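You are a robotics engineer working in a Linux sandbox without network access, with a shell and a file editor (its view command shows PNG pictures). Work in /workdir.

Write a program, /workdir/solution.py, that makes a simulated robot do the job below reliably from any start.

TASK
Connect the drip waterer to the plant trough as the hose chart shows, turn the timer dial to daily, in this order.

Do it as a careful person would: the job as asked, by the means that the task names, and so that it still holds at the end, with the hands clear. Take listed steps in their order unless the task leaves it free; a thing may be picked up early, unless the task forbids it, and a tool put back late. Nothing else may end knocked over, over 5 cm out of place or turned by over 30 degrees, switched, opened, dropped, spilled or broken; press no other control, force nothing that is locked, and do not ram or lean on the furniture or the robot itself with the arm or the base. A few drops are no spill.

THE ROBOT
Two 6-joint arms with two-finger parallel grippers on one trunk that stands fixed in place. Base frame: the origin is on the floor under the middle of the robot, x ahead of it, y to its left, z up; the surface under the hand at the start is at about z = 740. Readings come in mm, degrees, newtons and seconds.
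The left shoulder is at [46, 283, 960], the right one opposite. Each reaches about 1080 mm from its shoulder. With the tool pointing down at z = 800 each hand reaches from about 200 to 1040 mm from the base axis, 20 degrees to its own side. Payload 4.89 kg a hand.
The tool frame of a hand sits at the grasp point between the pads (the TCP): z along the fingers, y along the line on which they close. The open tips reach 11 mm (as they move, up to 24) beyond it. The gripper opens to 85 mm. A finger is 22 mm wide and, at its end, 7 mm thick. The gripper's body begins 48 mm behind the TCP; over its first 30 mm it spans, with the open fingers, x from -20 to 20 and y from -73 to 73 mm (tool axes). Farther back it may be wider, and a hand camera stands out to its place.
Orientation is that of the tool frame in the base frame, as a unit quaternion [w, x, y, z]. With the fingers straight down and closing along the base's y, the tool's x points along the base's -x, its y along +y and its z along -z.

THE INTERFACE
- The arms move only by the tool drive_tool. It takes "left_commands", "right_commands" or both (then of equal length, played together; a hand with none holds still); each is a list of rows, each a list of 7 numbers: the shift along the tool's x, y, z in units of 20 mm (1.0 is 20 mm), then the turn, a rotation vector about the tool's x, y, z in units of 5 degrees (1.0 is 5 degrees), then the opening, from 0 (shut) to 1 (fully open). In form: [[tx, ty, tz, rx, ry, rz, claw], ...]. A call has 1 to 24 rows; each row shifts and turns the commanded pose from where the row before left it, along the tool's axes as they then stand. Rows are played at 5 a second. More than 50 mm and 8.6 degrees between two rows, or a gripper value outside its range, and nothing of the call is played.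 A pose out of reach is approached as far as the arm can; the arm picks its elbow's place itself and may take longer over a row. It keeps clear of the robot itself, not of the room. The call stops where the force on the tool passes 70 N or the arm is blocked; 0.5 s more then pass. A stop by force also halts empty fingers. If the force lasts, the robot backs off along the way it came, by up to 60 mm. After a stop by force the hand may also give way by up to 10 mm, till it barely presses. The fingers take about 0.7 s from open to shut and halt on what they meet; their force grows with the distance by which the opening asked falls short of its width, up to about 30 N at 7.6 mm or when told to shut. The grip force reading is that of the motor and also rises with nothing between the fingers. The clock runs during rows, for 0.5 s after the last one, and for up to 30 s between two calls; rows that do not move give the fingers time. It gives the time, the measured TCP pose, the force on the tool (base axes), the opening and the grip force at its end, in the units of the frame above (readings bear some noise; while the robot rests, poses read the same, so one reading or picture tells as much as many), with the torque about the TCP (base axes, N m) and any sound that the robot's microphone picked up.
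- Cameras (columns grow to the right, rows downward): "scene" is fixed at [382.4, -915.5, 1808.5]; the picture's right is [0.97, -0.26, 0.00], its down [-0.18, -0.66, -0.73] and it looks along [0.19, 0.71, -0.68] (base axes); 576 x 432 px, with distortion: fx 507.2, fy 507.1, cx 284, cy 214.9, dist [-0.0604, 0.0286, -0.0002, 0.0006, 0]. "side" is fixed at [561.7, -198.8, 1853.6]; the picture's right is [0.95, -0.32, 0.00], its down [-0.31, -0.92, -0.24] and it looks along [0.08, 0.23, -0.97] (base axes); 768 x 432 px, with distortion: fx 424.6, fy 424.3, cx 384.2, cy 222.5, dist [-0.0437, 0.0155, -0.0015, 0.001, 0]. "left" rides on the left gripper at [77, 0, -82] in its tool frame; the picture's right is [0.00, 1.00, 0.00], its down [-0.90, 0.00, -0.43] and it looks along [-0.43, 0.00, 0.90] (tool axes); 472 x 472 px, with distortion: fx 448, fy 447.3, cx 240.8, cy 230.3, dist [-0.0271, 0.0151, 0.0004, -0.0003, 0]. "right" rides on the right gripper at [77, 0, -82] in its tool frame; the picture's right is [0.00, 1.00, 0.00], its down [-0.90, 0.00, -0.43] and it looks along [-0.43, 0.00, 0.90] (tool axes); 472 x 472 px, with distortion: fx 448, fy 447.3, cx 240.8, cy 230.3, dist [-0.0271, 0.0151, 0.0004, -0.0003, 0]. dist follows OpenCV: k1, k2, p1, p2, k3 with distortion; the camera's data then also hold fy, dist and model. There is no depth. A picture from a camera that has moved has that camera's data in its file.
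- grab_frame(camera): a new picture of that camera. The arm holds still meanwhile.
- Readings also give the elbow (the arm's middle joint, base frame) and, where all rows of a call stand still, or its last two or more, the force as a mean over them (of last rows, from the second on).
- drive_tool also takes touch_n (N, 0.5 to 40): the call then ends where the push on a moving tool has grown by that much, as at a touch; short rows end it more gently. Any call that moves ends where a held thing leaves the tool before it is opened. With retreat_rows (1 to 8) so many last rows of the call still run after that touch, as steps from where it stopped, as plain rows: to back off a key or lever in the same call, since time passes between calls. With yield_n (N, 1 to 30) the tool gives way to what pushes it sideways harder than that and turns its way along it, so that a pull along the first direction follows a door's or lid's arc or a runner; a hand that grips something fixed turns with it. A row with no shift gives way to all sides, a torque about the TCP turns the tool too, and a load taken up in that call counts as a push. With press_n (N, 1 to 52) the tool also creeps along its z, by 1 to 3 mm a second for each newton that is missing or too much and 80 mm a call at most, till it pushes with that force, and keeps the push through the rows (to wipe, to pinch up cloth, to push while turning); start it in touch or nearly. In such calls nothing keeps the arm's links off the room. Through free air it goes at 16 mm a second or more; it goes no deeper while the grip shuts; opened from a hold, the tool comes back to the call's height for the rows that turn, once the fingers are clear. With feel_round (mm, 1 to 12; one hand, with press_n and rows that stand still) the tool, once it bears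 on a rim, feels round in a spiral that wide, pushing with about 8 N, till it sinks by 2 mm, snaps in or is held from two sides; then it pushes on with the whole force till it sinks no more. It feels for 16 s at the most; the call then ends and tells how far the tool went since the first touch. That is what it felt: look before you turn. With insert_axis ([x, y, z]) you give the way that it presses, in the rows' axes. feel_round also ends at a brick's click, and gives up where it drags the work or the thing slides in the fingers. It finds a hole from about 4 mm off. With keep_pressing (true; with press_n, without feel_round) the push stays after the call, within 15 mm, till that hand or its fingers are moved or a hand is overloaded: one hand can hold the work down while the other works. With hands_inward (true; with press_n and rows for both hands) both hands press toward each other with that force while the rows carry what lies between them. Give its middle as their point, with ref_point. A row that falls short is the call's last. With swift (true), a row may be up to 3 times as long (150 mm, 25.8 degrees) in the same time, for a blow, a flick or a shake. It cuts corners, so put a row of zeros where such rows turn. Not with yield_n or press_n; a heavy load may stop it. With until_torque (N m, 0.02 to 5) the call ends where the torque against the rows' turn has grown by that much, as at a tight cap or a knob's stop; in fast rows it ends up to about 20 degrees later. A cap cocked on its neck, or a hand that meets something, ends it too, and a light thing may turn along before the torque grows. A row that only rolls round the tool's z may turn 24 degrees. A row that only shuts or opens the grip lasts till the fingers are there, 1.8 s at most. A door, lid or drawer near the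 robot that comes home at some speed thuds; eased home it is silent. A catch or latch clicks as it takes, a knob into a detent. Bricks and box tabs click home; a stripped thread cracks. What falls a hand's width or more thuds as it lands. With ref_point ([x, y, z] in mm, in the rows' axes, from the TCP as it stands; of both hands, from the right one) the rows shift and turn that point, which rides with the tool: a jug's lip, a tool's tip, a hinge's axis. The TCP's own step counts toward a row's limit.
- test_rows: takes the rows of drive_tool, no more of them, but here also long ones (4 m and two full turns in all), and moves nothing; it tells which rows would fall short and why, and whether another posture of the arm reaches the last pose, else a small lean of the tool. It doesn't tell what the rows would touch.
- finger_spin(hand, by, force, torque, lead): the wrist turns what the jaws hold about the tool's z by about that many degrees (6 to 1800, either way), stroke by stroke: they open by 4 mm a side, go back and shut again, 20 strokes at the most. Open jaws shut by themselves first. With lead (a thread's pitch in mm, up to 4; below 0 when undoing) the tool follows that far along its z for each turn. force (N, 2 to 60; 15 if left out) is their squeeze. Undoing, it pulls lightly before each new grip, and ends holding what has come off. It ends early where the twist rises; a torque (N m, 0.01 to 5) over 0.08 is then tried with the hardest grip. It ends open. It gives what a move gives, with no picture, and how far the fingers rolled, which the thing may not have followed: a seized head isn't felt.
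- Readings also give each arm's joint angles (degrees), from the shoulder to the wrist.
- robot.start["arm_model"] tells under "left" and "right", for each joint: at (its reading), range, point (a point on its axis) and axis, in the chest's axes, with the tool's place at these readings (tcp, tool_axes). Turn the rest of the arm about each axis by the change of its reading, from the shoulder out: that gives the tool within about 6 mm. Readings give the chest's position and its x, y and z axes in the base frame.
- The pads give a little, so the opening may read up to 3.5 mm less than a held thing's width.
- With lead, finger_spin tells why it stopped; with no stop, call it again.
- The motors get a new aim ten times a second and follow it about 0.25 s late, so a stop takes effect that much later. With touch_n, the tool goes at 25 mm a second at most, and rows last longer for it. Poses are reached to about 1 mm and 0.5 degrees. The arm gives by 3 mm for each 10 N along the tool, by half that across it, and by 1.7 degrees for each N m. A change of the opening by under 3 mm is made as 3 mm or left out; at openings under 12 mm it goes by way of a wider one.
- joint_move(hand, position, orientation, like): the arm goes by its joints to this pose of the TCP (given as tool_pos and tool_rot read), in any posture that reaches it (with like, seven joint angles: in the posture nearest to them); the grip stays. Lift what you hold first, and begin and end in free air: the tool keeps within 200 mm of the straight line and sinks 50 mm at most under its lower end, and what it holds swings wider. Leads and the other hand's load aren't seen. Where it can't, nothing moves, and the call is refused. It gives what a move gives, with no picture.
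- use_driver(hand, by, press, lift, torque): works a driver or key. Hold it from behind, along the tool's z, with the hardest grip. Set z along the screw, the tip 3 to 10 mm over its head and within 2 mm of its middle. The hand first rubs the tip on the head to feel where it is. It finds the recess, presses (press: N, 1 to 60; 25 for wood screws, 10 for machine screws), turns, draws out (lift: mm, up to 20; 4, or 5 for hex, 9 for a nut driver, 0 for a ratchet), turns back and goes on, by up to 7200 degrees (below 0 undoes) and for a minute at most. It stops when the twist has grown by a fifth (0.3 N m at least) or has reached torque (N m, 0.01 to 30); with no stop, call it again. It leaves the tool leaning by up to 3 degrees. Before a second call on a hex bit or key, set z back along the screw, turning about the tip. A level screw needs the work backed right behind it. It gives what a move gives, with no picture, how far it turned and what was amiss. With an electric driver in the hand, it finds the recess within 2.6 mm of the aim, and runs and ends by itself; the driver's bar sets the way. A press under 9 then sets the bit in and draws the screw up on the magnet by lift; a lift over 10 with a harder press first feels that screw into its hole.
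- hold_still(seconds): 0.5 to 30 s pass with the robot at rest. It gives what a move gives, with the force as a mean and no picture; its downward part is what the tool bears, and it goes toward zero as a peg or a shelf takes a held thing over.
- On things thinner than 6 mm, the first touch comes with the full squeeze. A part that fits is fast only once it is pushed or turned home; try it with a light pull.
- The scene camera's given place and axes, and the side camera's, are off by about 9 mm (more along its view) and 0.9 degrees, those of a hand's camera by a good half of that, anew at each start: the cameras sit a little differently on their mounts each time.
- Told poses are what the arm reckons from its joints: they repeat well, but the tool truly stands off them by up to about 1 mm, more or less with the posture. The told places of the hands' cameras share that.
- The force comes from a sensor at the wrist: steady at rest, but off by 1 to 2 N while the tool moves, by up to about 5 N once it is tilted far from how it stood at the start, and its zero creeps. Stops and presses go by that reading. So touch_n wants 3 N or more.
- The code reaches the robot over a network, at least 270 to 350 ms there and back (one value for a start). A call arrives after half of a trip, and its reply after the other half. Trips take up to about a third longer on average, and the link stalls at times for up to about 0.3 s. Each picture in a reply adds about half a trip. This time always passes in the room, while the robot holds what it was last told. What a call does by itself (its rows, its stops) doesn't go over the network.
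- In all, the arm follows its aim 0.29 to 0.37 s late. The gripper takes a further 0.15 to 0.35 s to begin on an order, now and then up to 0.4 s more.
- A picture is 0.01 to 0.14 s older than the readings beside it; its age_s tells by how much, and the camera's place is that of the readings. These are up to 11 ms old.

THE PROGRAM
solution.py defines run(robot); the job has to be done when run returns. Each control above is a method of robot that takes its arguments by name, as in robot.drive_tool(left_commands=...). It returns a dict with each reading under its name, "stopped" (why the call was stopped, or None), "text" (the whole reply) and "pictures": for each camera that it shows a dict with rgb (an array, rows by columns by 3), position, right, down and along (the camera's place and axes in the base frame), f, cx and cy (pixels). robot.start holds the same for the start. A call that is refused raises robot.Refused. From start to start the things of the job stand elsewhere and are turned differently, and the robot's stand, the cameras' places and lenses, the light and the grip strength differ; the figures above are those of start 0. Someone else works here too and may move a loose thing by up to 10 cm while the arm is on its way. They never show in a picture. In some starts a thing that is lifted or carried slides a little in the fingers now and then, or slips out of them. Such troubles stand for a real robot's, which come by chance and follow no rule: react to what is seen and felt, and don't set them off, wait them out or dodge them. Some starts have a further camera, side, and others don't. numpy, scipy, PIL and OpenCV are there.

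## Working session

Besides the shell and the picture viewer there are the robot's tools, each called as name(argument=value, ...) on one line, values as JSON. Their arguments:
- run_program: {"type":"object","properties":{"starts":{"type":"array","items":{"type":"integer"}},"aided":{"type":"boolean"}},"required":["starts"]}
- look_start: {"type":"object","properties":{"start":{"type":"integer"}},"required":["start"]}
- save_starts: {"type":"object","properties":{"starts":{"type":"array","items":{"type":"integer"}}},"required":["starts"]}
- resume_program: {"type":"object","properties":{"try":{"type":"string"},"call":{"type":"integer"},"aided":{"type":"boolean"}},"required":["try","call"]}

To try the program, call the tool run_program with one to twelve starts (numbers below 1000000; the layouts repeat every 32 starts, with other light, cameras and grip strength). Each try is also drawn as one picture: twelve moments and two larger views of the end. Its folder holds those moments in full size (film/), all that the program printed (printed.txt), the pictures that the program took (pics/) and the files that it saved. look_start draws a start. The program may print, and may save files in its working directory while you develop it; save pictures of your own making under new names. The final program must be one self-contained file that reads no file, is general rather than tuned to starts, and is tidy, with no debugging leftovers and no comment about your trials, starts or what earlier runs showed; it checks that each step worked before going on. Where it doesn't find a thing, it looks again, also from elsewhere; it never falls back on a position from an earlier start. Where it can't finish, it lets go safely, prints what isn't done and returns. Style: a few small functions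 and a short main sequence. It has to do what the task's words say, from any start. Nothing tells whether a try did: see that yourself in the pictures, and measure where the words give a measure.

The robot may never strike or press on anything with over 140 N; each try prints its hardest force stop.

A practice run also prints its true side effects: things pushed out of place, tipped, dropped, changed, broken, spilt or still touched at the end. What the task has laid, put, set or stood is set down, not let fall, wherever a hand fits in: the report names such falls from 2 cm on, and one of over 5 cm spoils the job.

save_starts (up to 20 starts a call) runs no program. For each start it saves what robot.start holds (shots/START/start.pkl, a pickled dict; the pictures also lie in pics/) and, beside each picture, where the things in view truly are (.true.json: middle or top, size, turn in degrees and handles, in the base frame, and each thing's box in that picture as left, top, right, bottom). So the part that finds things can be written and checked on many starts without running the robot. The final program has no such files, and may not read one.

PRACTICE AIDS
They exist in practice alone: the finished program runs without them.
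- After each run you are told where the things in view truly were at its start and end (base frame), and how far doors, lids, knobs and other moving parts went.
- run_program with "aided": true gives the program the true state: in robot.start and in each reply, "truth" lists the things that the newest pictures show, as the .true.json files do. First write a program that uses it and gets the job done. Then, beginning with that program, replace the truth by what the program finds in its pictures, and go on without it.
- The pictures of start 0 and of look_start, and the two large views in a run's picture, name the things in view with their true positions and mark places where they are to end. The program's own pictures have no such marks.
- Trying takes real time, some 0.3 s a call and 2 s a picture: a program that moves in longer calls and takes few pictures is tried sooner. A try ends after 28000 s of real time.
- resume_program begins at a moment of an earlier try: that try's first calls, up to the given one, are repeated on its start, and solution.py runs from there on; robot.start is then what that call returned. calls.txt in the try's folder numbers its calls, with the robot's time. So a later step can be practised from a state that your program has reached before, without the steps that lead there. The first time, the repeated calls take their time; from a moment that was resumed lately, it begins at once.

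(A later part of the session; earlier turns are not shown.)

```bash
cd /workdir && wc -l main.py && sed -n 1,420p main.py
```

```text
1045 main.py
"""Connects the drip waterer to the plant trough as the hose chart shows, then sets the timer to daily.

Lengths are in mm and angles in degrees. A hand's pose is [x, y, z, heading, tilt]: the point between
its finger tips, the level direction it faces (its camera trails behind) and how far the fingers lean
that way. Things on the bench have the axes ahead, left and up.
"""
import itertools
from collections import Counter
from dataclasses import dataclass, field

import cv2
import numpy as np
from scipy.optimize import least_squares
from scipy.spatial import cKDTree
from scipy.spatial.transform import Rotation

CHART = {"yellow": ("LOW", "IVY"), "red": ("MID", "FERN"), "blue": ("HIGH", "MOSS")}
PORTS = {"LOW": 62.0, "MID": 0.0, "HIGH": -62.0, "FERN": 95.0, "MOSS": 0.0, "IVY": -95.0}  # left of the middle
PAINTS = {"red": (-1, 9, 0.40), "yellow": (47, 8, 0.42), "blue": (222, 12, 0.38),
          "green": (139, 15, 0.22), "clay": (17, 7, 0.30)}  # hue, its tolerance, least saturation

BENCH = 740.0
PORT_HEIGHT = 38.0
DIAL = np.array([42.0, 24.0, 149.0])  # top of the dial's bar, from the foot of the waterer's face
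RADIUS = 7.5  # of a connector's body
NOSE_TIP, BODY_FRONT = 24.5, 12.5  # ahead of a connector's middle
HOSE_RADIUS = 3.2
TIP = 24.0  # finger tips beyond the TCP
WIDE, NARROW = 85.0, 25.0  # openings for looking and for reaching down
FINGERS = 18.0  # room that the two fingers take beside the opening
CARRY = BENCH + 51.0  # tips pass over plugged connectors
SAFE = BENCH + 185.0  # tips pass over the waterer and the plants
UP = np.array([0.0, 0.0, 1.0])


class Trouble(Exception):
    """A step did not work out."""


# ---------------------------------------------------------------- geometry

def axes_of(heading):
    return Rotation.from_euler("z", heading, degrees=True).as_matrix()


def tool_axes(poses):
    poses = np.asarray(poses, float)
    return Rotation.from_euler("ZY", np.stack([poses[..., 3], 180 - poses[..., 4]], -1), degrees=True).as_matrix()


def bearing(vector):
    return np.degrees(np.arctan2(vector[1], vector[0]))


def wrap(angle, about=0.0, period=360.0):
    return (angle - about + period / 2) % period - period / 2 + about


def shifted(pose, ahead=0.0, left=0.0, up=0.0):
    return np.r_[pose[:3] + axes_of(pose[3]) @ [ahead, left, up], pose[3:]]


def at_height(pose, z):
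    return np.r_[pose[:2], z, pose[3:]]


def steps_along(path, stride, swing):
    """The poses after the first of a path, cut into steps of at most this length and turn."""
    steps = []
    for a, b in zip(path, path[1:]):
        count = int(np.ceil(max(np.linalg.norm((b - a)[:3]) / stride, np.linalg.norm((b - a)[3:]) / swing, 1)))
        steps += list(np.linspace(a, b, count + 1)[1:])
    return np.array(steps)


def corners(box):
    return np.array(list(itertools.product(*box)), float)


def box_distance(points, box):
    box = np.asarray(box, float)
    beyond = np.maximum(box[:, 0] - points, points - box[:, 1])
    return np.linalg.norm(np.maximum(beyond, 0), axis=-1) + np.minimum(beyond.max(-1), 0)


def prism(*sections):
    """Corners of an eight-sided bar along the first axis, from (place, half width) pairs."""
    angles = np.radians(np.arange(22.5, 360, 45))
    ring = np.c_[np.zeros(8), np.cos(angles), np.sin(angles)] / np.cos(angles[0])
    return np.vstack([ring * half + [place, 0, 0] for place, half in sections])


def gripper_shell():
    """Points on the half opened gripper and its camera, from the finger tips, in tool axes."""
    pad = 19.0
    profiles = [[(11, pad + 7, 0), (11, pad + 14, -7), (11, pad + 14, -36), (15, pad + 31, -44), (12, 69, -92),
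                 (12, 69, -104), (27, 30, -126), (27, 30, -230)],
                [(11, pad, 0), (18, 20, -62), (20, 20, -104), (38, 0, -126), (38, 0, -230)]]
    shell = [np.linspace(a, b, 6) * [x, y, 1] for line in profiles for a, b in zip(line, line[1:])
             for x in (1, -1) for y in (1, -1)]
    return np.vstack(shell + [corners([(-56, -44), (-16, 16), (-150, -108)]),
                              corners([(66, 88, 100), (-17, 17), (-140, -110)])])


CONNECTOR = (prism((-14.5, 6.0), (-13.0, RADIUS), (BODY_FRONT, RADIUS)), prism((-24.5, 3.6), (-14.0, 4.4)))
SHELL = gripper_shell()


@dataclass
class Device:
    """The waterer or the trough. Its origin is the foot of the middle of the face with the ports."""
    name: str
    paint: str
    painted: list  # boxes whose outline shows the paint
    solids: list  # boxes to keep clear of
    ports: dict  # hose colour: port name
    place: np.ndarray = None  # x, y, heading
    outward: float = 1.0  # 1 if it stands left of the other device, else -1
    clicked: set = field(default_factory=set)
    tries: Counter = field(default_factory=Counter)

    def world(self, points, place=None):
        x, y, heading = self.place if place is None else place
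        return np.asarray(points, float) @ axes_of(heading).T + [x, y, BENCH]

    def local(self, points):
        return (points - self.world([0, 0, 0])) @ axes_of(self.place[2])

    def port(self, colour, out=0.0, place=None):
        return self.world([-out, PORTS[self.ports[colour]], PORT_HEIGHT], place)

    def distance(self, points):
        plugs = [[(-60, 0), PORTS[self.ports[colour]] + np.array([-8, 8]), (0, 46)] for colour in self.clicked]
        local = self.local(points)
        return np.min([box_distance(local, box) for box in self.solids + plugs], axis=0)


def make_devices():
    waterer = Device("waterer", "green", [[(2, 108), (-98, 98), (130, 131)]],
                     [[(0, 110), (-100, 100), (-50, 130)], [(21, 63), (3, 45), (0, 150)]],
                     {colour: names[0] for colour, names in CHART.items()})
    trough = Device("trough", "clay", [[(3, 113), (-150, 150), (0, 85)], [(0, 116), (-153, 153), (85, 95)]],
                    [[(-3, 113), (-153, 153), (-50, 96)], [(12, 113), (-150, 150), (0, 151)]],
                    {colour: names[1] for colour, names in CHART.items()})
    return waterer, trough


def clearance(poses, devices):
    """The least distance of the gripper from the devices over these poses."""
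    poses = np.atleast_2d(poses)
    points = (tool_axes(poses) @ SHELL.T).transpose(0, 2, 1) + poses[:, None, :3]
    return min(device.distance(points).min() for device in devices)


def finger_room(pose, obstacles, span=NARROW + FINGERS):
    """The distance of the nearest obstacle point from the patch of bench that the fingers span."""
    local = ((obstacles - pose[:3]) @ axes_of(pose[3]))[:, :2]
    return box_distance(local, [(-12, 12), (-span / 2, span / 2)]).min(initial=100.0)


# ---------------------------------------------------------------- seeing

class View:
    """A picture with its camera, corrected by the camera's error on its mount."""

    def __init__(self, picture, mount=np.zeros(6), opening=None):
        self.picture, self.opening = picture, opening
        told = np.array([picture["right"], picture["down"], picture["along"]], float)
        self.place = np.asarray(picture["position"], float) + mount[:3] @ told
        self.axes = Rotation.from_rotvec(mount[3:], degrees=True).as_matrix() @ told
        self.focal = np.array([picture["f"], picture.get("fy", picture["f"])], float)
        self.centre = np.array([picture["cx"], picture["cy"]], float)
        self.distortion = np.asarray(picture.get("dist", np.zeros(5)), float)
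        self.hsv = None

    def project(self, points):
        seen = (np.asarray(points, float) - self.place) @ self.axes.T
        x, y = np.moveaxis(np.clip(seen[..., :2] / np.maximum(seen[..., 2:], 1.0), -4, 4), -1, 0)
        k1, k2, p1, p2, k3 = self.distortion
        r2 = np.minimum(x * x + y * y, 1.5)
        scale = 1 + r2 * (k1 + r2 * (k2 + r2 * k3))
        return np.stack([x * scale + 2 * p1 * x * y + p2 * (r2 + 2 * x * x),
                         y * scale + 2 * p2 * x * y + p1 * (r2 + 2 * y * y)], -1) * self.focal + self.centre

    def cast(self, pixels, z):
        """Where the pixels' rays meet the level plane at this height."""
        flat = (np.asarray(pixels, float).reshape(-1, 1, 2) - self.centre) / self.focal
        if not len(flat):
            return np.zeros((0, 3))
        flat = cv2.undistortPoints(flat, np.eye(3), self.distortion).reshape(-1, 2)
        rays = np.c_[flat, np.ones(len(flat))] @ self.axes
        return self.place + rays * ((z - self.place[2]) / np.minimum(rays[:, 2:], -1e-3))

    def mask(self, paint, saturation=None):
        """Pixels of this paint, after balancing the light on the picture's grey parts."""
        if self.hsv is None:
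            rgb = cv2.GaussianBlur(self.picture["rgb"].astype(np.float32), (0, 0), 0.6) + 1
            top = rgb.max(2)
            grey = rgb[(np.ptp(rgb, axis=2) < 0.27 * top) & (top > 60) & (top < 250)]
            cast = 3 * np.median(grey / grey.sum(1, keepdims=True), axis=0) if len(grey) else np.ones(3)
            self.hsv = cv2.cvtColor((rgb / cast / 255).astype(np.float32), cv2.COLOR_RGB2HSV)
        hue, tolerance, least = PAINTS[paint]
        return ((np.abs(wrap(self.hsv[..., 0] - hue)) < tolerance) & (self.hsv[..., 1] > (saturation or least))
                & (self.hsv[..., 2] > 0.1)).astype(np.uint8)

    def shows(self, pixels, margin=3):
        """Which pixels lie within the picture and off the hand's own fingers."""
        column, row = np.moveaxis(np.asarray(pixels, float), -1, 0)
        rows, columns = self.picture["rgb"].shape[:2]
        inside = (np.minimum(column, row) >= margin) & (column < columns - margin) & (row < rows - margin)
        if self.opening is None:
            return inside
        gap = 3.3 * self.opening / 2 - 25 + np.maximum(row - 400, 0) * 0.5 * (self.opening > 60)
        return inside & ((row < (285 if self.opening > 60 else 255)) | (np.abs(column - self.centre[0]) < gap))

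    def covered(self, points):
        """The mask of the convex outline of these points."""
        mask = np.zeros(self.picture["rgb"].shape[:2], np.uint8)
        return cv2.fillConvexPoly(mask, cv2.convexHull(np.round(self.project(points)).astype(np.int32)), 1)

    def sample(self, points):
        """The brightness at a grid of points."""
        pixels = self.project(points).astype(np.float32)
        return cv2.remap(self.picture["rgb"].astype(np.float32).mean(2), pixels, None, cv2.INTER_LINEAR)


def beyond_outline(pixels, vertices):
    """The pixels' signed distance from the convex outline of the vertices."""
    hull = vertices[cv2.convexHull(vertices.astype(np.float32), returnPoints=False).ravel()]
    edges = np.roll(hull, -1, axis=0) - hull
    normals = edges[:, ::-1] * [1, -1] / np.maximum(np.linalg.norm(edges, axis=1, keepdims=True), 1e-9)
    return (pixels @ normals.T - (hull * normals).sum(1)).max(1)


def fit_outline(view, edge, solids, start, spread):
    """Fits the outline of solids(values) to a mask's edge pixels, gently held to the start by the spread.

    Returns the values and which of the pixels agree with them."""
    def misfit(values):
        return np.min([beyond_outline(edge, view.project(solid)) for solid in solids(values)], axis=0) + 0.5

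    def residuals(change, scale):
        error = misfit(start + change * spread)
        return np.r_[np.sign(error) * scale * np.sqrt(np.log1p((error / scale) ** 2)) / 2, change]

    change = np.zeros(len(start))
    for scale in (8.0, 1.2):
        change = least_squares(residuals, change, args=(scale,), max_nfev=40, xtol=1e-4, ftol=1e-4).x
    return start + change * spread, np.abs(misfit(start + change * spread)) < 2.5


def blobs(mask, least):
    """The edge pixels of the mask's blobs of at least this area, the largest first."""
    contours = cv2.findContours(mask, cv2.RETR_EXTERNAL, cv2.CHAIN_APPROX_NONE)[0]
    contours = sorted((c for c in contours if cv2.contourArea(c) >= least), key=cv2.contourArea, reverse=True)
    return [contour[:, 0].astype(float) for contour in contours]


def paint_blobs(view, device):
    return blobs(cv2.morphologyEx(view.mask(device.paint), cv2.MORPH_OPEN, np.ones((2, 2), np.uint8)), 60)


def footprint(view, edge, device):
    """The middle and the area of a blob, taken to lie at the height of the device's paint."""
    z = BENCH + np.mean([box[2] for box in device.painted])
    moments = cv2.moments(cv2.convexHull(view.cast(edge, z)[:, :2].astype(np.float32)))
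    area = max(moments["m00"], 1e-6)
    return np.array([moments["m10"], moments["m01"]]) / area, area


def likely_spots(views, device):
    """Places within reach where the pictures show the device's paint, the best match in size first."""
    size = np.prod(np.ptp(device.painted[-1], axis=1)[:2]) * (1 + np.ptp(np.array(device.painted)[:, 2]) / 200)
    spots = [footprint(view, edge, device) for view in views for edge in paint_blobs(view, device)]
    spots = [(abs(np.log(area / size)), spot) for spot, area in spots if spot[0] > 300 and np.hypot(*spot) < 1200]
    return [spot for misfit, spot in sorted(spots, key=lambda item: item[0]) if misfit < 2]


def locate_device(view, device):
    """Updates the device's place from its outline; false where the picture does not bear it out."""
    edges = paint_blobs(view, device)
    if not edges:
        return False
    edge = edges[0][(beyond_outline(edges[0], edges[0]) > -1.5) & view.shows(edges[0])]
    if len(edge) < 150:
        return False
    shape = np.vstack([corners(box) for box in device.painted])
    middle = footprint(view, edges[0], device)[0]
    headings = device.place[2] + np.array([0, -35, 35])
    for start in [device.place] + [np.r_[middle - 55 * axes_of(h)[:2, 0], h] for h in headings]:
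        place, agree = fit_outline(view, edge, lambda p: [device.world(shape + p[3] * UP, p[:3])], np.r_[start, 0],
                                   np.array([30.0, 30.0, 15.0, 1.0]))
        if agree.mean() > 0.7:
            print('   locate', device.name, place.round(1), 'moved', (place[:3] - device.place).round(1), round(agree.mean(), 2), len(edge))  #D
            device.place = place[:3]
            return True
    print('   locate FAILED', device.name, round(agree.mean(), 2))  #D
    return False


def find_hole(view, device, colour, reach):
    """The pixel of a port's open hole within reach of its expected place, or None."""
    grain, half = 0.4, 14
    span = np.arange(-half - int(reach / grain), half + int(reach / grain) + 1) * grain
    face = np.stack(np.meshgrid(span, span), -1) @ axes_of(device.place[2])[:, 1:].T + device.port(colour)
    patch = view.sample(face)
    radius = np.hypot(*np.mgrid[-half:half + 1, -half:half + 1]) * grain
    match = cv2.matchTemplate(patch, np.clip((radius - 3.0) / 1.5, 0, 1).astype(np.float32), cv2.TM_CCOEFF_NORMED)
    row, column = np.unravel_index(np.argmax(match), match.shape)
    found = patch[row:row + 2 * half + 1, column:column + 2 * half + 1]
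    dark, light = found[radius < 2].mean(), np.median(found[(radius > 5) & (radius < 6.5)])
    print('   hole', device.ports[colour], round(float(match.max()), 2), round(float(dark / light), 2), span[[column + half, row + half]].round(1))  #D
    if match.max() < 0.7 or dark > 0.65 * light:
        return None
    weight = np.clip(0.75 * light + 0.25 * dark - found, 0, 0.5 * (light - dark)) * (radius < 5.2)
    points = face[row:row + 2 * half + 1, column:column + 2 * half + 1]
    return view.project((points * weight[..., None]).sum((0, 1)) / weight.sum())


def bench_mask(view, colour, devices):
    """Pixels of a hose's colour that lie on the bench before or beside the devices, not on the chart."""
    mask = view.mask(colour)
    for device in devices:
        mask &= 1 - view.covered(device.world(np.vstack([corners(box) for box in device.solids]).clip([-9, -999, 0])))
    points = view.cast(np.c_[columns, rows], BENCH)
    behind = ((points - devices[0].world([0, 0, 0])) @ axes_of(bench_heading(devices)))[:, 0] > 130
    mask[rows[behind], columns[behind]] = 0
    return mask


def hose_points(view, mask):
    rows, columns = np.nonzero(cv2.morphologyEx(mask, cv2.MORPH_OPEN, np.ones((2, 2), np.uint8)))
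    return view.cast(np.c_[columns, rows], BENCH + HOSE_RADIUS)


def connector_solids(middle, heading, pitch=0.0):
    axes = Rotation.from_euler("ZY", [heading, -pitch], degrees=True).as_matrix()
    return [solid @ axes.T + middle for solid in CONNECTOR]


def connector_edge(view, mask, middle, heading, slack):
    """The mask's edge pixels round a connector's body."""
    edge = np.vstack([np.zeros((0, 2))] + blobs(mask, 20))
    body = view.project(connector_solids(middle, heading)[0])
    return edge[beyond_outline(edge, body) < slack * view.focal[0] / np.linalg.norm(middle - view.place)]


def find_connectors(view, mask):
    """Connectors that lie on the bench, as (x, y, heading of the nose): thick ends of the hose."""
    z = BENCH + RADIUS
    points = view.cast(np.c_[columns, rows], z)
    thickness = np.zeros(mask.shape, np.float32)
    thickness[rows, columns] = (points - view.place) @ view.axes[2] / view.focal[0]
    thickness *= cv2.distanceTransform(mask, cv2.DIST_L2, cv2.DIST_MASK_PRECISE) - 0.5
    found = []
    for core in blobs((thickness > 5.2).astype(np.uint8), 0):
        core = view.cast(core, z)
        middle = core.mean(0)
        distance = np.linalg.norm(points - middle, axis=1)
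        tail = points[(distance > 21) & (distance < 32)]
        if len(tail) < 10 or np.linalg.norm(core - middle, axis=1).max() > 17:
            continue
        start = np.r_[middle[:2], bearing(middle - tail.mean(0))]
        edge = connector_edge(view, mask, middle, start[2], 6.0)
        if len(edge) < 20:
            continue
        place, agree = fit_outline(view, edge, lambda p: connector_solids([*p[:2], z], p[2]), start,
                                   np.array([5.0, 5.0, 20.0]))
        body = connector_solids([*place[:2], z], place[2])[0]
        filled = mask[view.covered(body) > 0].mean() if view.shows(view.project(body), 0).all() else 0
        print('   connector', place.round(1), round(agree.mean(), 2), round(float(filled), 2))  #D
        if agree.mean() > 0.65 and filled > 0.75 and all(np.hypot(*(place - p)[:2]) > 10 for p in found):
            found.append(place)
    return found


def held_connector(view, pose, colour, expected):
    """How a connector sits in the fingers: its middle ahead, left and up of the tips, and its pitch."""
    def solids(seat):
        return connector_solids(shifted(pose, *seat[:3])[:3], pose[3], seat[3])

    mask = view.mask(colour, 0.27)
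    edge = connector_edge(view, mask, shifted(pose, *expected[:3])[:3], pose[3], 7.0)
    if len(edge) < 80:
        raise Trouble(f"the {colour} connector is not in the fingers")
    seat, agree = fit_outline(view, edge, solids, expected, np.array([0.8, 0.8, 0.4, 6.0]))
    print('   held', colour, 'expected', expected.round(1), 'seat', seat.round(1), round(agree.mean(), 2))  #D
    if agree.mean() < 0.33:
        raise Trouble(f"the {colour} connector sits askew in the fingers")
    return seat


def in_port(view, device, colour):
    """Whether the hose's connector shows at its port; where that is out of sight, whether it has clicked."""
    body = connector_solids(device.port(colour, BODY_FRONT + 2), device.place[2])[0]
    print('   in_port', colour, view.shows(view.project(body)).all(), view.mask(colour, 0.3)[view.covered(body) > 0].mean().round(2))  #D
    if not view.shows(view.project(body)).all():
        return colour in device.clicked
    return view.mask(colour, 0.3)[view.covered(body) > 0].mean() > 0.5


def dial_setting(view, waterer):
    """The dial's middle, and how far its red mark is turned clockwise from OFF."""
    top = waterer.world(DIAL)
    near = view.covered(top + prism((0, 27))[:, [1, 2, 0]])
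    marks = blobs(view.mask("red") & near, 30)
    if not marks:
        raise Trouble("the dial's mark is not in sight")
    middle, sides, angle = cv2.minAreaRect(view.cast(marks[0], top[2])[:, :2].astype(np.float32))
    pointing = wrap(angle + 90 * (sides[1] > sides[0]), bearing(middle - top[:2]), 180.0)
    print('   dial', (np.r_[middle, top[2]] - top) @ axes_of(pointing), sides, wrap(waterer.place[2] + 90 - pointing))  #D
    return top, wrap(waterer.place[2] + 90 - pointing)


# ---------------------------------------------------------------- moving

class Hand:
    """One arm with its gripper and camera."""
```

```bash
cd /workdir && sed -n 420,900p main.py
```

```text
    """One arm with its gripper and camera."""

    def __init__(self, robot, side):
        self.robot, self.side, self.reading = robot, side, robot.start
        self.base = (np.array(robot.start["arm_model"][side]["point"][0]) + robot.start["chest position"])[:2]
        self.mount = np.zeros(6)
        self.opening, self.heading = WIDE, 0.0
        self.origin = None  # where it took what it holds

    def __getitem__(self, name):
        return np.array(self.reading[f"{self.side}_{name}"], float)

    def axes(self):
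        return Rotation.from_quat(np.roll(self["tool_rot"], -1)).as_matrix()

    def pose(self):
        _, y, z = self.axes().T
        heading = wrap(bearing(y) - 90, self.heading)
        return np.r_[self["tool_pos"] + TIP * z, heading, np.degrees(np.arcsin(z @ axes_of(heading)[:, 0]))]

    def rows(self, steps):
        place, axes, rows = self["tool_pos"], self.axes(), []
        for step, turned in zip(steps, tool_axes(steps)):
            tcp = step[:3] - TIP * turned[:, 2]
            turn = Rotation.from_matrix(axes.T @ turned).as_rotvec(degrees=True)
            rows.append([*((tcp - place) @ axes / 20).tolist(), *(turn / 5).tolist(), self.opening / WIDE])
            place, axes = tcp, turned
        return rows

    def still(self, count):
        return [[0.0] * 6 + [self.opening / WIDE]] * count

    def drive(self, rows, **options):
        """Plays the rows; returns why they were stopped, or None."""
        for first in range(0, len(rows), 24):
            self.reading = self.robot.drive_tool(**{f"{self.side}_commands": rows[first:first + 24]}, **options)
            extra = [l for l in self.reading['text'].split('\n') if not l.startswith(('left_', 'right_', 'left j', 'right j', 'clock', 'chest', 'stops so'))]  #D
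            if extra and 'changed by as much' not in str(extra) and extra != ['heard: snap']: print('      ', self.reading['clock'], self.side, self.pose().round(1), self['wrist_force'], extra)  #D
            if self.reading["stopped"]:
                break
        self.heading = wrap(self.pose()[3], self.heading)
        return self.reading["stopped"]

    def move(self, *path, stride=40.0, swing=7.0, **options):
        """Goes through the poses in straight lines."""
        steps = steps_along([self.pose(), *path], stride, swing)
        for part in np.array_split(steps, int(np.ceil(len(steps) / 24))):
            rows, self.heading = self.rows(part), part[len(part) // 2, 3]
            stopped = self.drive(rows, **options)
            if stopped:
                raise Trouble(stopped)
        miss = np.abs(self.pose() - path[-1])
        if miss[:3].max() > 6 or miss[3:].max() > 4:
            raise Trouble(f"the {self.side} hand fell short")

    def way_to(self, pose):
        """The way to a pose over the top of all that stands on the bench."""
        now = self.pose()
        return [at_height(now, max(now[2], SAFE)), at_height(pose, max(pose[2], SAFE)), pose]

    def reaches(self, *path):
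        steps = steps_along([self.pose(), *path], 900.0, 60.0)
        reply = self.robot.test_rows(**{f"{self.side}_commands": self.rows(steps)})
        if f"{self.side} hand would fall short" in reply: print('   test', self.side, np.round(path[-1]), reply['text'][:160])  #D
        return f"{self.side} hand would fall short" not in reply

    def grip(self, opening):
        self.opening = opening
        self.drive(self.still(2))
        return self["grip_width"]

    def holds(self):
        return self.opening == 0 and self["grip_width"] > 2

    def sink(self, pose):
        """Sinks to the pose, slowly at the end, unless it touches something first; returns the height it got to."""
        steps = [steps_along([self.pose(), shifted(pose, up=8)], 4.0, 7.0), steps_along([shifted(pose, up=8), pose], 1, 7)]
        self.drive(self.rows(np.vstack(steps)), touch_n=4)
        return self.pose()[2]

    def look(self):
        return View(self.robot.grab_frame(camera=self.side)["pictures"][self.side], self.mount, self.opening)

    def strain(self, point):
        """How far a point lies from where this arm works best."""
        return abs(np.hypot(*(point[:2] - self.base)) - 580)

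    def within_reach(self, pose):
        """The pose, drawn to where the arm is neither stretched out nor folded up."""
        wrist = pose[:3] - 266 * tool_axes(pose)[:, 2]
        offset = wrist[:2] - self.base
        most = 90 + np.sqrt(max(790 ** 2 - (wrist[2] - 960) ** 2, 0))
        return pose + np.r_[offset * (np.clip(np.hypot(*offset), 330, most) / np.hypot(*offset) - 1), 0, 0, 0]

    def make_way(self, point):
        """Waits high up near its own base, swung outward as far as it takes to be clear of the point."""
        for angle in np.sign(self.base[1]) * np.array([10, 40, 70]):
            pose = np.r_[self.base + 340 * axes_of(angle)[:2, 0], BENCH + 420, angle, 0]
            if np.hypot(*(pose - np.r_[point[:2], 0, 0, 0])[:2]) > 520:
                break
        if np.linalg.norm((self.pose() - pose)[:3]) > 20:
            self.move(*self.way_to(pose))


def hands_for(hands, point):
    return sorted(hands, key=lambda hand: hand.strain(point))


def clear_for(hand, hands, point):
    for other in hands:
        if other is not hand:
            other.make_way(point)


def bench_heading(devices):
    """The way from the robot's side of the bench to the devices."""
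    first, second = (device.place[:2] for device in devices)
    return wrap(bearing(first - second) + 90, bearing(first + second), 180.0)


def look_down(hands, point, heading, tilt=-10.0, height=460.0):
    """A picture from straight above the point by the hand that is best placed, or None if none gets there."""
    pose = np.r_[point[:2], BENCH + height, heading, tilt]
    pose[:3] += tool_axes(pose) @ [-77, 0, 82 + TIP]
    for hand in hands_for(hands, pose):
        clear_for(hand, hands, pose)
        if hand.reaches(*hand.way_to(hand.within_reach(pose))):
            hand.opening = WIDE
            hand.move(*hand.way_to(hand.within_reach(pose)))
            return hand.look()
    return None


# ---------------------------------------------------------------- finding the things

def search_device(hands, device, spots, heading):
    """Looks at the likely spots, then over the whole bench, till the device is found."""
    sweep = [np.array([x, y]) for x in (650.0, 850.0) for y in (250.0, -100.0, -450.0, -750.0)]
    spots = spots[:3] + sweep
    for _ in range(16):
        if not spots:
            break
        ahead = axes_of(heading)[:2, 0]
        spot = spots.pop(0)
        view = look_down(hands, spot - 190 * ahead, heading)
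        if view is None:
            continue
        device.place = np.r_[spot - 55 * ahead, heading]
        if locate_device(view, device):
            return
        spots = [seen for seen in likely_spots([view], device)[:1] if np.hypot(*(seen - spot)) > 50] + spots
    raise Trouble(f"the {device.name} was not found")


def find_devices(robot, hands, devices):
    views = [View(picture) for picture in robot.start["pictures"].values()]
    spots = [likely_spots(views, device) for device in devices]
    heading = 0.0
    if all(spots):
        first, second = (found[0] for found in spots)
        heading = wrap(bearing(first - second) + 90, bearing(first + second), 180.0)
    for device, found in zip(devices, spots):
        search_device(hands, device, found, heading)
    for device, other in (devices, devices[::-1]):
        device.outward = -np.sign(device.local(other.world([0, 0, 0]))[1])


def calibrate(hand, hands, device, devices):
    """Finds how the hand's camera sits on its mount, from several pictures of a device's ports."""
    clear_for(hand, hands, device.place)
    sightings = []
    for turn, out, height, tilt in ((0, 130, 260, 5), (30, 80, 175, 15), (-30, 80, 175, 15), (0, 60, 80, 20)):
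        pose = shifted(np.r_[device.world([0, 0, height]), device.place[2] + turn, tilt], -out)
        if clearance(pose, devices) > 25 and hand.reaches(*hand.way_to(pose)):
            hand.move(*hand.way_to(pose)[1:] if hand.pose()[2] > SAFE - 15 else hand.way_to(pose))
            view = hand.look()
            holes = {colour: find_hole(view, device, colour, 14.0) for colour in CHART}
            sightings += [(view.picture, colour, pixel) for colour, pixel in holes.items() if pixel is not None]
    if len(sightings) < 6:
        raise Trouble(f"the ports of the {device.name} were not seen")

    def residuals(values):
        errors = [View(picture, values[:6]).project(device.port(colour, place=values[6:])) - pixel
                  for picture, colour, pixel in sightings]
        return np.r_[np.ravel(errors) / 0.5, values[:3] / [4, 4, 8], values[3:6] / 0.4]

    fit = least_squares(residuals, np.r_[np.zeros(6), device.place], loss="soft_l1", f_scale=2.0)
    print('CALIB', hand.side, fit.x.round(2), 'was', device.place.round(1), len(sightings), 'rms', np.sqrt(np.mean(fit.fun[:-6] ** 2)).round(2) / 2)  #D
    hand.mount, device.place = fit.x[:6], fit.x[6:]


@dataclass
class Hose:
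    points: np.ndarray = field(default_factory=lambda: np.zeros((0, 3)))
    end: np.ndarray = None  # x, y and heading of its loose connector on the side in question
    in_port: bool = False


def loose_end(view, mask, colour, device, devices):
    """The connector in the picture that belongs into this device, or None."""
    other = next(d for d in devices if d is not device)
    ends = find_connectors(view, mask)
    if colour in other.clicked:
        plugged = view.cast(view.project(other.port(colour, BODY_FRONT)), BENCH + RADIUS)[0]
        ends = [end for end in ends if np.hypot(*(end - plugged)[:2]) > 30]
    else:
        ends = [end for end in ends if np.hypot(*(end - device.place)[:2]) < np.hypot(*(end - other.place)[:2]) + 150]
    return min(ends, key=lambda end: np.hypot(*(end - device.place)[:2]), default=None)


def look_before(hands, device, devices, out, aside, turn, tilt):
    """A picture from above the bench before the device, or None."""
    heading = bench_heading(devices)
    point = device.world([0, 0, 0]) + axes_of(heading) @ [-out, aside * device.outward, 0]
    return look_down(hands, point, heading + turn * device.outward, tilt)


def survey(hands, device, devices):
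    """Looks at the device and the hoses before it, from more places while loose ends are missing."""
    view = look_before(hands, device, devices, 160, 40, 0, -10)
    if view is None or not locate_device(view, device):
        search_device(hands, device, likely_spots([view], device) if view else [], bench_heading(devices))
        raise Trouble(f"the {device.name} was not where it had been")
    hoses = {colour: Hose(in_port=in_port(view, device, colour)) for colour in CHART}
    device.clicked = {colour for colour in device.clicked if hoses[colour].in_port}
    loose = [colour for colour in CHART if not hoses[colour].in_port]
    for elsewhere in (None, (130, 90, 90, -5), (230, -80, 0, -15)):
        view = look_before(hands, device, devices, *elsewhere) if elsewhere else view
        for colour, hose in hoses.items() if view else ():
            mask = bench_mask(view, colour, devices)
            hose.points = np.vstack([hose.points, hose_points(view, mask)])
            if colour in loose and hose.end is None:
                hose.end = loose_end(view, mask, colour, device, devices)
        seen = [hoses[colour].end is not None for colour in loose]
        if all(seen) or (elsewhere and any(seen)):
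            break
    return hoses


def other_hoses(hoses, colour):
    return np.vstack([hose.points for name, hose in hoses.items() if name != colour])


# ---------------------------------------------------------------- picking up and carrying

def grasp_pose(place, tilt, about):
    """The pose in which the lowest corner of the fingers meets the bench beside a thing at (x, y, heading)."""
    return np.r_[place[:2], BENCH + 11 * abs(np.sin(np.radians(tilt))), wrap(place[2], about), tilt]


def connector_grasp(end, tilt, about):
    return shifted(grasp_pose(end, tilt, about), -2.5)


def look_closely(hand, pose, colour, devices, opening=NARROW):
    """Hovers over a grasp; returns the picture, the mask of this hose and the points of the others."""
    hand.opening = opening
    hand.move(*hand.way_to(shifted(pose, up=60)))
    view = hand.look()
    others = np.vstack([hose_points(view, bench_mask(view, name, devices)) for name in CHART if name != colour])
    return view, bench_mask(view, colour, devices), others


def close_on(hand, least):
    """Shuts the fingers on a connector or a hose, which has to be at least this thick."""
    hand.origin = hand.pose()
    held = hand.grip(0.0)
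    print('   held width', held)  #D
    if not least - 3.5 < held < 2 * RADIUS + 2:
        hand.grip(NARROW + 5)
        raise Trouble("the grasp missed")


def pinch(hand, grasp, least):
    """Feels for the bench, and takes what lies on it between the fingers."""
    hand.move(shifted(grasp, up=17), stride=15.0)
    touched = hand.sink(shifted(grasp, up=-4))
    print('   pinch: touched', round(touched - grasp[2], 1))  #D
    if touched > grasp[2] + 3.5:
        raise Trouble("the fingers came down on something")
    hand.move(at_height(grasp, max(touched, grasp[2] - 1) + 1.5))
    close_on(hand, least)


def low_path(start, goal, devices):
    """A way at carrying height that keeps the hand and a held connector clear of the devices, or None."""
    start, goal = at_height(start, CARRY), at_height(goal, CARRY)
    back = np.r_[axes_of(bench_heading(devices))[:, 0], 0, 0]
    for first, last in ((0, 0), (30, 0), (60, 0), (60, 40), (110, 40)):
        path = [start, start - first * back, goal - last * back, goal]
        gaps = [min(clearance(step, devices), *(d.distance(shifted(step, NOSE_TIP + 3, up=12)[:3]) for d in devices))
                for step in [start, *steps_along(path, 15.0, 8.0)]]
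        if min(gaps) > min(12.0, gaps[0] - 1, gaps[-1] - 1):
            return path
    return None


def carry(hand, goal, devices):
    """Carries a hose low over the others to above the goal, and stops where it snags."""
    path = low_path(hand.pose(), goal, devices)
    if path is None:
        raise Trouble("there is no clear way for the hose")
    hand.move(*path, stride=12.0, swing=5.0, touch_n=9)


def set_down(hand):
    """Sets down what the hand holds, and lifts the open fingers."""
    pose = hand.pose()
    if hand.holds() and pose[2] > BENCH + 10:
        hand.sink(shifted(grasp_pose(pose[[0, 1, 3]], pose[4], pose[3]), up=1.5))
    if hand.opening == 0:
        hand.grip(NARROW)
    hand.move(hand.way_to(hand.pose())[0], stride=25.0)


def put_back(hand, devices):
    """Lets go safely, if it can be done at the place where the hand took what it holds."""
    try:
        if hand.holds() and np.hypot(*(hand.pose() - hand.origin)[:2]) > 5:
            carry(hand, hand.origin, devices)
    except Trouble as trouble:
        print(f"Letting go here: {trouble}.")
    set_down(hand)


# ---------------------------------------------------------------- plugging

def before_port(device, colour, tilt, out=90.0):
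    return np.r_[device.port(colour, out), device.place[2], tilt]


def plan_plug(hands, hoses, colour, device, devices):
    """The hand and grasp with which this hose's loose end can be plugged in as it lies, or None."""
    end = hoses[colour].end
    if end is None:
        return None
    for hand, tilt in itertools.product(hands_for(hands, (end + device.place) / 2), (15.0, 25.0)):
        grasp = connector_grasp(end, tilt, device.place[2])
        room, gap = finger_room(grasp, other_hoses(hoses, colour)), clearance(grasp, devices)
        if hand is hands_for(hands, (end + device.place) / 2)[0] and (tilt == 15 or gap > 8 and room > 1): print('   plan', colour, hand.side, grasp.round(), 'room', round(room, 1), 'gap', round(gap, 1))  #D
        path = room > 1 and gap > 8 and low_path(grasp, before_port(device, colour, tilt), devices)
        if path and hand.strain(grasp) < 450:
            clear_for(hand, hands, grasp)
            home = before_port(device, colour, tilt, -5.0)
            if hand.reaches(*hand.way_to(shifted(grasp, 10, up=-5)), *path, home, shifted(home, -40, up=150)):
                return hand, grasp
    return None


def pick_connector(hand, grasp, colour, devices):
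    """Takes a connector after a close look at it; returns how it sits in the fingers."""
    view, mask, others = look_closely(hand, grasp, colour, devices)
    ends = [connector_grasp(end, grasp[4], grasp[3]) for end in find_connectors(view, mask)]
    ends = [end for end in ends if np.hypot(*(end - grasp)[:2]) < 20 and abs(end[3] - grasp[3]) < 25]
    if not ends or finger_room(ends[0], others) < -1 or clearance(ends[0], devices) < 4:
        raise Trouble(f"the {colour} connector does not lie free where it was seen")
    print('   close look', (ends[0] - grasp).round(1), 'room', round(finger_room(ends[0], others), 1))  #D
    pinch(hand, ends[0], 2 * RADIUS)
    pose = hand.pose()
    return np.array([2.5 + (ends[0] - pose)[:3] @ axes_of(pose[3])[:, 0], 0, BENCH + RADIUS - pose[2], 0])


def draw_out(hands, colour, device, devices):
    """Takes a connector that hangs in its port without having clicked; returns the hand and the seat in it."""
    grasp = shifted(before_port(device, colour, 15.0, 22.0), up=-3.5)
    hand = hands_for(hands, grasp)[0]
    clear_for(hand, hands, grasp)
    hand.opening = NARROW
    hand.move(*hand.way_to(shifted(grasp, up=25)))
    hand.sink(grasp)
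    close_on(hand, 2 * RADIUS)
    hand.origin = shifted(grasp, -110)
    hand.move(shifted(grasp, -30), stride=4.0)
    return hand, np.array([5.0, 0, 3.5, 0])


def aim(hand, seat, colour, device, gap, pitch=0.0):
    """Looks at the port and the held connector, and brings its nose to this gap before the hole."""
    view, pose = hand.look(), hand.pose()
    seat = held_connector(view, pose, colour, seat)
    pixel = find_hole(view, device, colour, 9.0 if gap > 10 else 6.0)
    if pixel is None:
        raise Trouble(f"the {device.ports[colour]} port is not where it was seen")
    device.place[:2] += (view.cast(pixel, BENCH + PORT_HEIGHT)[0] - device.port(colour))[:2]
    tilt = pose[4] - seat[3] + pitch
    if not 6 < tilt < 38 or seat[0] < -1.5:
        raise Trouble(f"the {colour} connector has slid too far in the fingers")
    offset = Rotation.from_euler("y", seat[3] - pitch, degrees=True).apply(seat[:3] * [1, 0, 1])
    nose = offset + NOSE_TIP * np.array([np.cos(np.radians(pitch)), 0, np.sin(np.radians(pitch))])
    hand.move(shifted(before_port(device, colour, tilt, gap), *-nose), stride=12.0, swing=4.0)
    return np.r_[offset[0], seat[1], offset[2], pitch]


def push_home(hand, seat, colour, device):
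    """Pushes the nose into the hole till it clicks; where it jams, draws back and tries another pitch."""
    seat = aim(hand, seat, colour, device, 16.0)
    for pitch, force in ((0, 19), (3, 19), (-3, 19), (0, 22), (5, 22), (-5, 22)):
        seat = aim(hand, seat, colour, device, 3.0, pitch)
        start = hand.pose()
        hand.drive(hand.rows(steps_along([start, shifted(start, 24)], 1.2, 7.0)), touch_n=force)
        went = (hand.pose() - start)[:3] @ axes_of(start[3])[:, 0]
        print('   PUSH', colour, device.name, pitch, force, 'tilt', start[4].round(1), 'went', round(went, 1), hand.reading.get('heard'), ((hand.pose() - start)[:3] @ axes_of(start[3])).round(1), hand['wrist_force'])  #D
        if "heard" in hand.reading and went > 11 and hand.holds():
            device.clicked.add(colour)
            hand.grip(NARROW)
            return hand.move(shifted(hand.pose(), -15, up=45), stride=15.0)
        hand.move(shifted(start, -13), stride=4.0)
    raise Trouble(f"the {colour} connector did not click into the {device.name}")


def plug(hand, grasp, colour, device, devices):
    seat = pick_connector(hand, grasp, colour, devices)
    carry(hand, before_port(device, colour, grasp[4]), devices)
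    push_home(hand, seat, colour, device)


# ---------------------------------------------------------------- freeing an end that can't be grasped

@dataclass
class Way:
    """A way to take a hose."""
    grasp: np.ndarray
    along: float  # from the hose's end
    skew: float  # of the fingers against the hose
    opening: float
    high: bool = False  # by the upper half of its connector, above a hose that lies beside it

    def is_free(self, grasp, others, devices, margin):
        span = 9.0 if self.high else self.opening + FINGERS
        return finger_room(grasp, others, span) > margin - 2 and clearance(grasp, devices) > margin + 3


def hose_at(points, near):
    """The middle of the hose nearest to a point, as (x, y, heading)."""
    tree = cKDTree(points)
    middle = points[tree.query(np.r_[near[:2], points[0, 2]])[1]]
    for _ in range(2):
        piece = points[tree.query_ball_point(middle, 12.0)]
        middle = piece.mean(0)
    return np.r_[middle[:2], bearing(np.linalg.svd(piece - middle, full_matrices=False)[2][0])]


def ways_to_take(points, end, heading, also_high):
    """Ways to take a hose, those near its end and square to it first."""
    distance = np.hypot(*(points - end)[:, :2].T)
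    ways = [Way(grasp_pose(end + [0, 0, turn], 0, heading), 0, 0, 22.0, True) for turn in (0, 180) if also_high]
    for along in [0, *range(40, 400, 12)]:
        ring = points[np.abs(distance - along) < 3]
        if len(ring) < 5:
            continue
        place = hose_at(points, ring[np.argmin(np.abs(ring - np.median(ring, axis=0)).sum(1))]) if along else end
        width = 2 * (HOSE_RADIUS if along else RADIUS)
        for skew, turn, tilt in itertools.product((0, 25, -25, 45, -45), (0, 180), (0, 25)):
            opening = 22 * abs(np.tan(np.radians(skew))) + width / np.cos(np.radians(skew)) + 10
            ways.append(Way(grasp_pose(place + [0, 0, turn + skew], tilt, heading), along, skew, opening))
    return sorted((way for way in ways if way.opening < 45 and abs(way.grasp[3] - heading) < 140), key=lambda way: (
        way.along + 50 * way.high + 1.2 * abs(way.skew) + 0.3 * way.grasp[4] + 0.05 * abs(way.grasp[3] - heading)))


def best_shift(hands, way, end, others, device, devices):
    """Where to lay the grasped hose so that its end comes to lie free, within reach and turned to the port."""
    heading, best = bench_heading(devices), (-np.inf, None)
    follows, tangent = np.exp(-way.along / 220), axes_of(end[2])[:, 0]

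    def depth(point):
        return (device.place - point[:3])[:2] @ axes_of(heading)[:2, 0]

    for ahead, aside, turn in itertools.product(range(-160, 121, 16), range(-100, 1, 20), (-30, -15, 0, 15, 30)):
        shift = axes_of(heading) @ [ahead, aside * device.outward, 0]
        laid = way.grasp + np.r_[shift, turn - way.skew, 0]
        rigid = shift + (axes_of(turn) - np.eye(3)) @ (end - way.grasp[:3])
        moved = end + np.r_[(follows * rigid + (1 - follows) * (shift @ tangent) * tangent)[:2], follows * turn]
        after = connector_grasp(moved, 15.0, heading)
        score = (3 * min(finger_room(after, others), 20) + min(finger_room(laid, others), 5)
                 - max(min(hand.strain(after) for hand in hands) - 240, 0)
                 - max(max(depth(moved), depth(laid)) - max(depth(end) - 30, 200), 0)
                 - 0.5 * max(abs(after[3] - heading) - 80, 0) - 0.1 * abs(ahead) - 0.2 * abs(aside) - 0.3 * abs(turn))
        if score + 80 > best[0] and np.hypot(ahead, aside) > 25 and clearance(laid, devices) > 10:
            best = max(best, (score + 2 * min(clearance(after, devices), 40), laid), key=lambda item: item[0])
    return best[1]
```

```bash
cd /workdir && cat tools/mkresume.py; echo ------; cat /tmp/body.py; echo -----; cat tools/log.sh; echo ----; cat tools/list.py; echo ----; cat tools/mont.py; ls runs; tail -40 solution.py
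```

```text
"""usage: mkresume.py RUN [body-file]: solution.py that goes on from a moment of RUN with its calibration"""
import sys,re,pickle,numpy as np
run=sys.argv[1]; txt=open(f'/workdir/runs/{run}/printed.txt').read()
cal={m[0]:[float(x) for x in m[1].split()] for m in re.findall(r'CALIB (\w+) \[([^\]]*)\]',txt)}
body=open(sys.argv[2]).read() if len(sys.argv)>2 else '''
    for device in (waterer, trough, waterer):
        connect(hands, device, devices)
    set_dial(hands, waterer)
'''
am=pickle.load(open('/workdir/shots/0/start.pkl','rb'))
src=open('/workdir/main.py').read()+f'''

def run(robot):
    np.set_printoptions(precision=2, suppress=True, linewidth=200)
    hands = []
    reading = robot.hold_still(seconds=0.5)
    for side, cal in {cal!r}.items():
        hand = Hand.__new__(Hand); hand.robot, hand.side, hand.reading = robot, side, reading
        hand.base = np.array([60.0, 420.0 if side == 'left' else -420.0]); hand.mount = np.array(cal[:6])
        hand.heading = 0.0; hand.heading = hand.pose()[3]; hand.opening = float(min(hand['grip_width'], 85)); hand.origin = hand.pose()
        if hand['grip_force'] > 8: hand.opening = 0.0
        hands.append(hand)
    devices = waterer, trough = make_devices()
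    waterer.place, trough.place = np.array({cal['left'][6:]}), np.array({cal['right'][6:]}); trough.outward = -1.0
'''+body
open('/workdir/solution.py','w').write(src)
------
    for _ in range(3):
        try:
            hoses = survey(hands, waterer, devices)
            waterer.tries['yellow'] = 1
            if _ == 0: free_end(hands, hoses, 'yellow', waterer, devices)
            else: connect_next(hands, hoses, waterer, devices)
        except Trouble as t:
            print('TROUBLE', t)
            for hand in hands: put_back(hand, devices)
    hoses = survey(hands, waterer, devices)
-----
#!/bin/bash
# condensed log
grep -v -e 'stopped in row .*changed by as much' -e '^   hole' -e '^   held' -e in_port -e '^   connector' "$1/printed.txt" | sed -e "s/; the commanded pose is now the measured one//" -e "s/'stopped in row 3 ([a-z]* hand): it sank and bears again, or is held from two sides'/SANK/" -e "s/the [a-z]* tool went since the first touch/went/" | cut -c1-${2:-190}
----
import sys,glob,json,numpy as np
for f in sorted(glob.glob(sys.argv[1]+'/pics/*.json')):
    if 'true' in f: continue
    p=json.load(open(f)); print(f.split('/')[-1][:-5],int(p['position'][2]-740),end=' | ')
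----
import sys, cv2, numpy as np
def mont(files,out,cols=3,scale=1.0,label=True):
    ims=[cv2.imread(f) for f in files]
    ims=[cv2.resize(i,None,fx=scale,fy=scale,interpolation=cv2.INTER_CUBIC if scale>1 else cv2.INTER_AREA) for i in ims]
    h=max(i.shape[0] for i in ims); w=max(i.shape[1] for i in ims)
    rows=(len(ims)+cols-1)//cols
    M=np.zeros((rows*h,cols*w,3),np.uint8)
    for k,i in enumerate(ims):
        if label: cv2.putText(i,'/'.join(files[k].split('/')[-3:]).replace('pics/','').replace('.png',''),(3,12),0,0.4,(255,0,255),1)
        M[k//cols*h:k//cols*h+i.shape[0],k%cols*w:k%cols*w+i.shape[1]]=i
    cv2.imwrite(out,M)
if __name__=='__main__':
    mont(sys.argv[4:],sys.argv[1],int(sys.argv[2]),float(sys.argv[3]))
003_start19
004_start16
005_start16
006_start0
007_start0
007_start17
007_start31
007_start4
008_start31
009_start31
010_start31
def run(robot):
    np.set_printoptions(precision=2, suppress=True, linewidth=200)  #D
    hands = [Hand(robot, "left"), Hand(robot, "right")]
    devices = waterer, trough = make_devices()
    try:
        find_devices(robot, hands, devices)
        for hand in hands:
            calibrate(hand, hands, max(devices, key=lambda device: device.place[1] * hand.base[1]), devices)
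        for device in (waterer, trough, waterer):
            connect(hands, device, devices)
        set_dial(hands, waterer)
        print("Done: the three hoses are connected and the timer is at daily.")
    except Trouble as trouble:
        print(f"Not done: {trouble}.")
    for hand in hands:
        put_back(hand, devices)


def run(robot):
    np.set_printoptions(precision=2, suppress=True, linewidth=200)
    hands = []
    reading = robot.hold_still(seconds=0.5)
    for side, cal in {'left': [-0.63, -3.8, -6.92, 0.17, -0.52, -0.1, 653.08, 194.93, 48.55], 'right': [0.53, -1.57, -1.8, 0.22, -0.3, -0.13, 875.2, 5.31, 38.9]}.items():
        hand = Hand.__new__(Hand); hand.robot, hand.side, hand.reading = robot, side, reading
        hand.base = np.array([60.0, 420.0 if side == 'left' else -420.0]); hand.mount = np.array(cal[:6])
        hand.heading = 0.0; hand.heading = hand.pose()[3]; hand.opening = float(min(hand['grip_width'], 85)); hand.origin = hand.pose()
        if hand['grip_force'] > 8: hand.opening = 0.0
        hands.append(hand)
    devices = waterer, trough = make_devices()
    waterer.place, trough.place = np.array([653.08, 194.93, 48.55]), np.array([875.2, 5.31, 38.9]); trough.outward = -1.0
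    for _ in range(3):
        try:
            hoses = survey(hands, waterer, devices)
            waterer.tries['yellow'] = 1
            if _ == 0: free_end(hands, hoses, 'yellow', waterer, devices)
            else: connect_next(hands, hoses, waterer, devices)
        except Trouble as t:
            print('TROUBLE', t)
            for hand in hands: put_back(hand, devices)
    hoses = survey(hands, waterer, devices)
```

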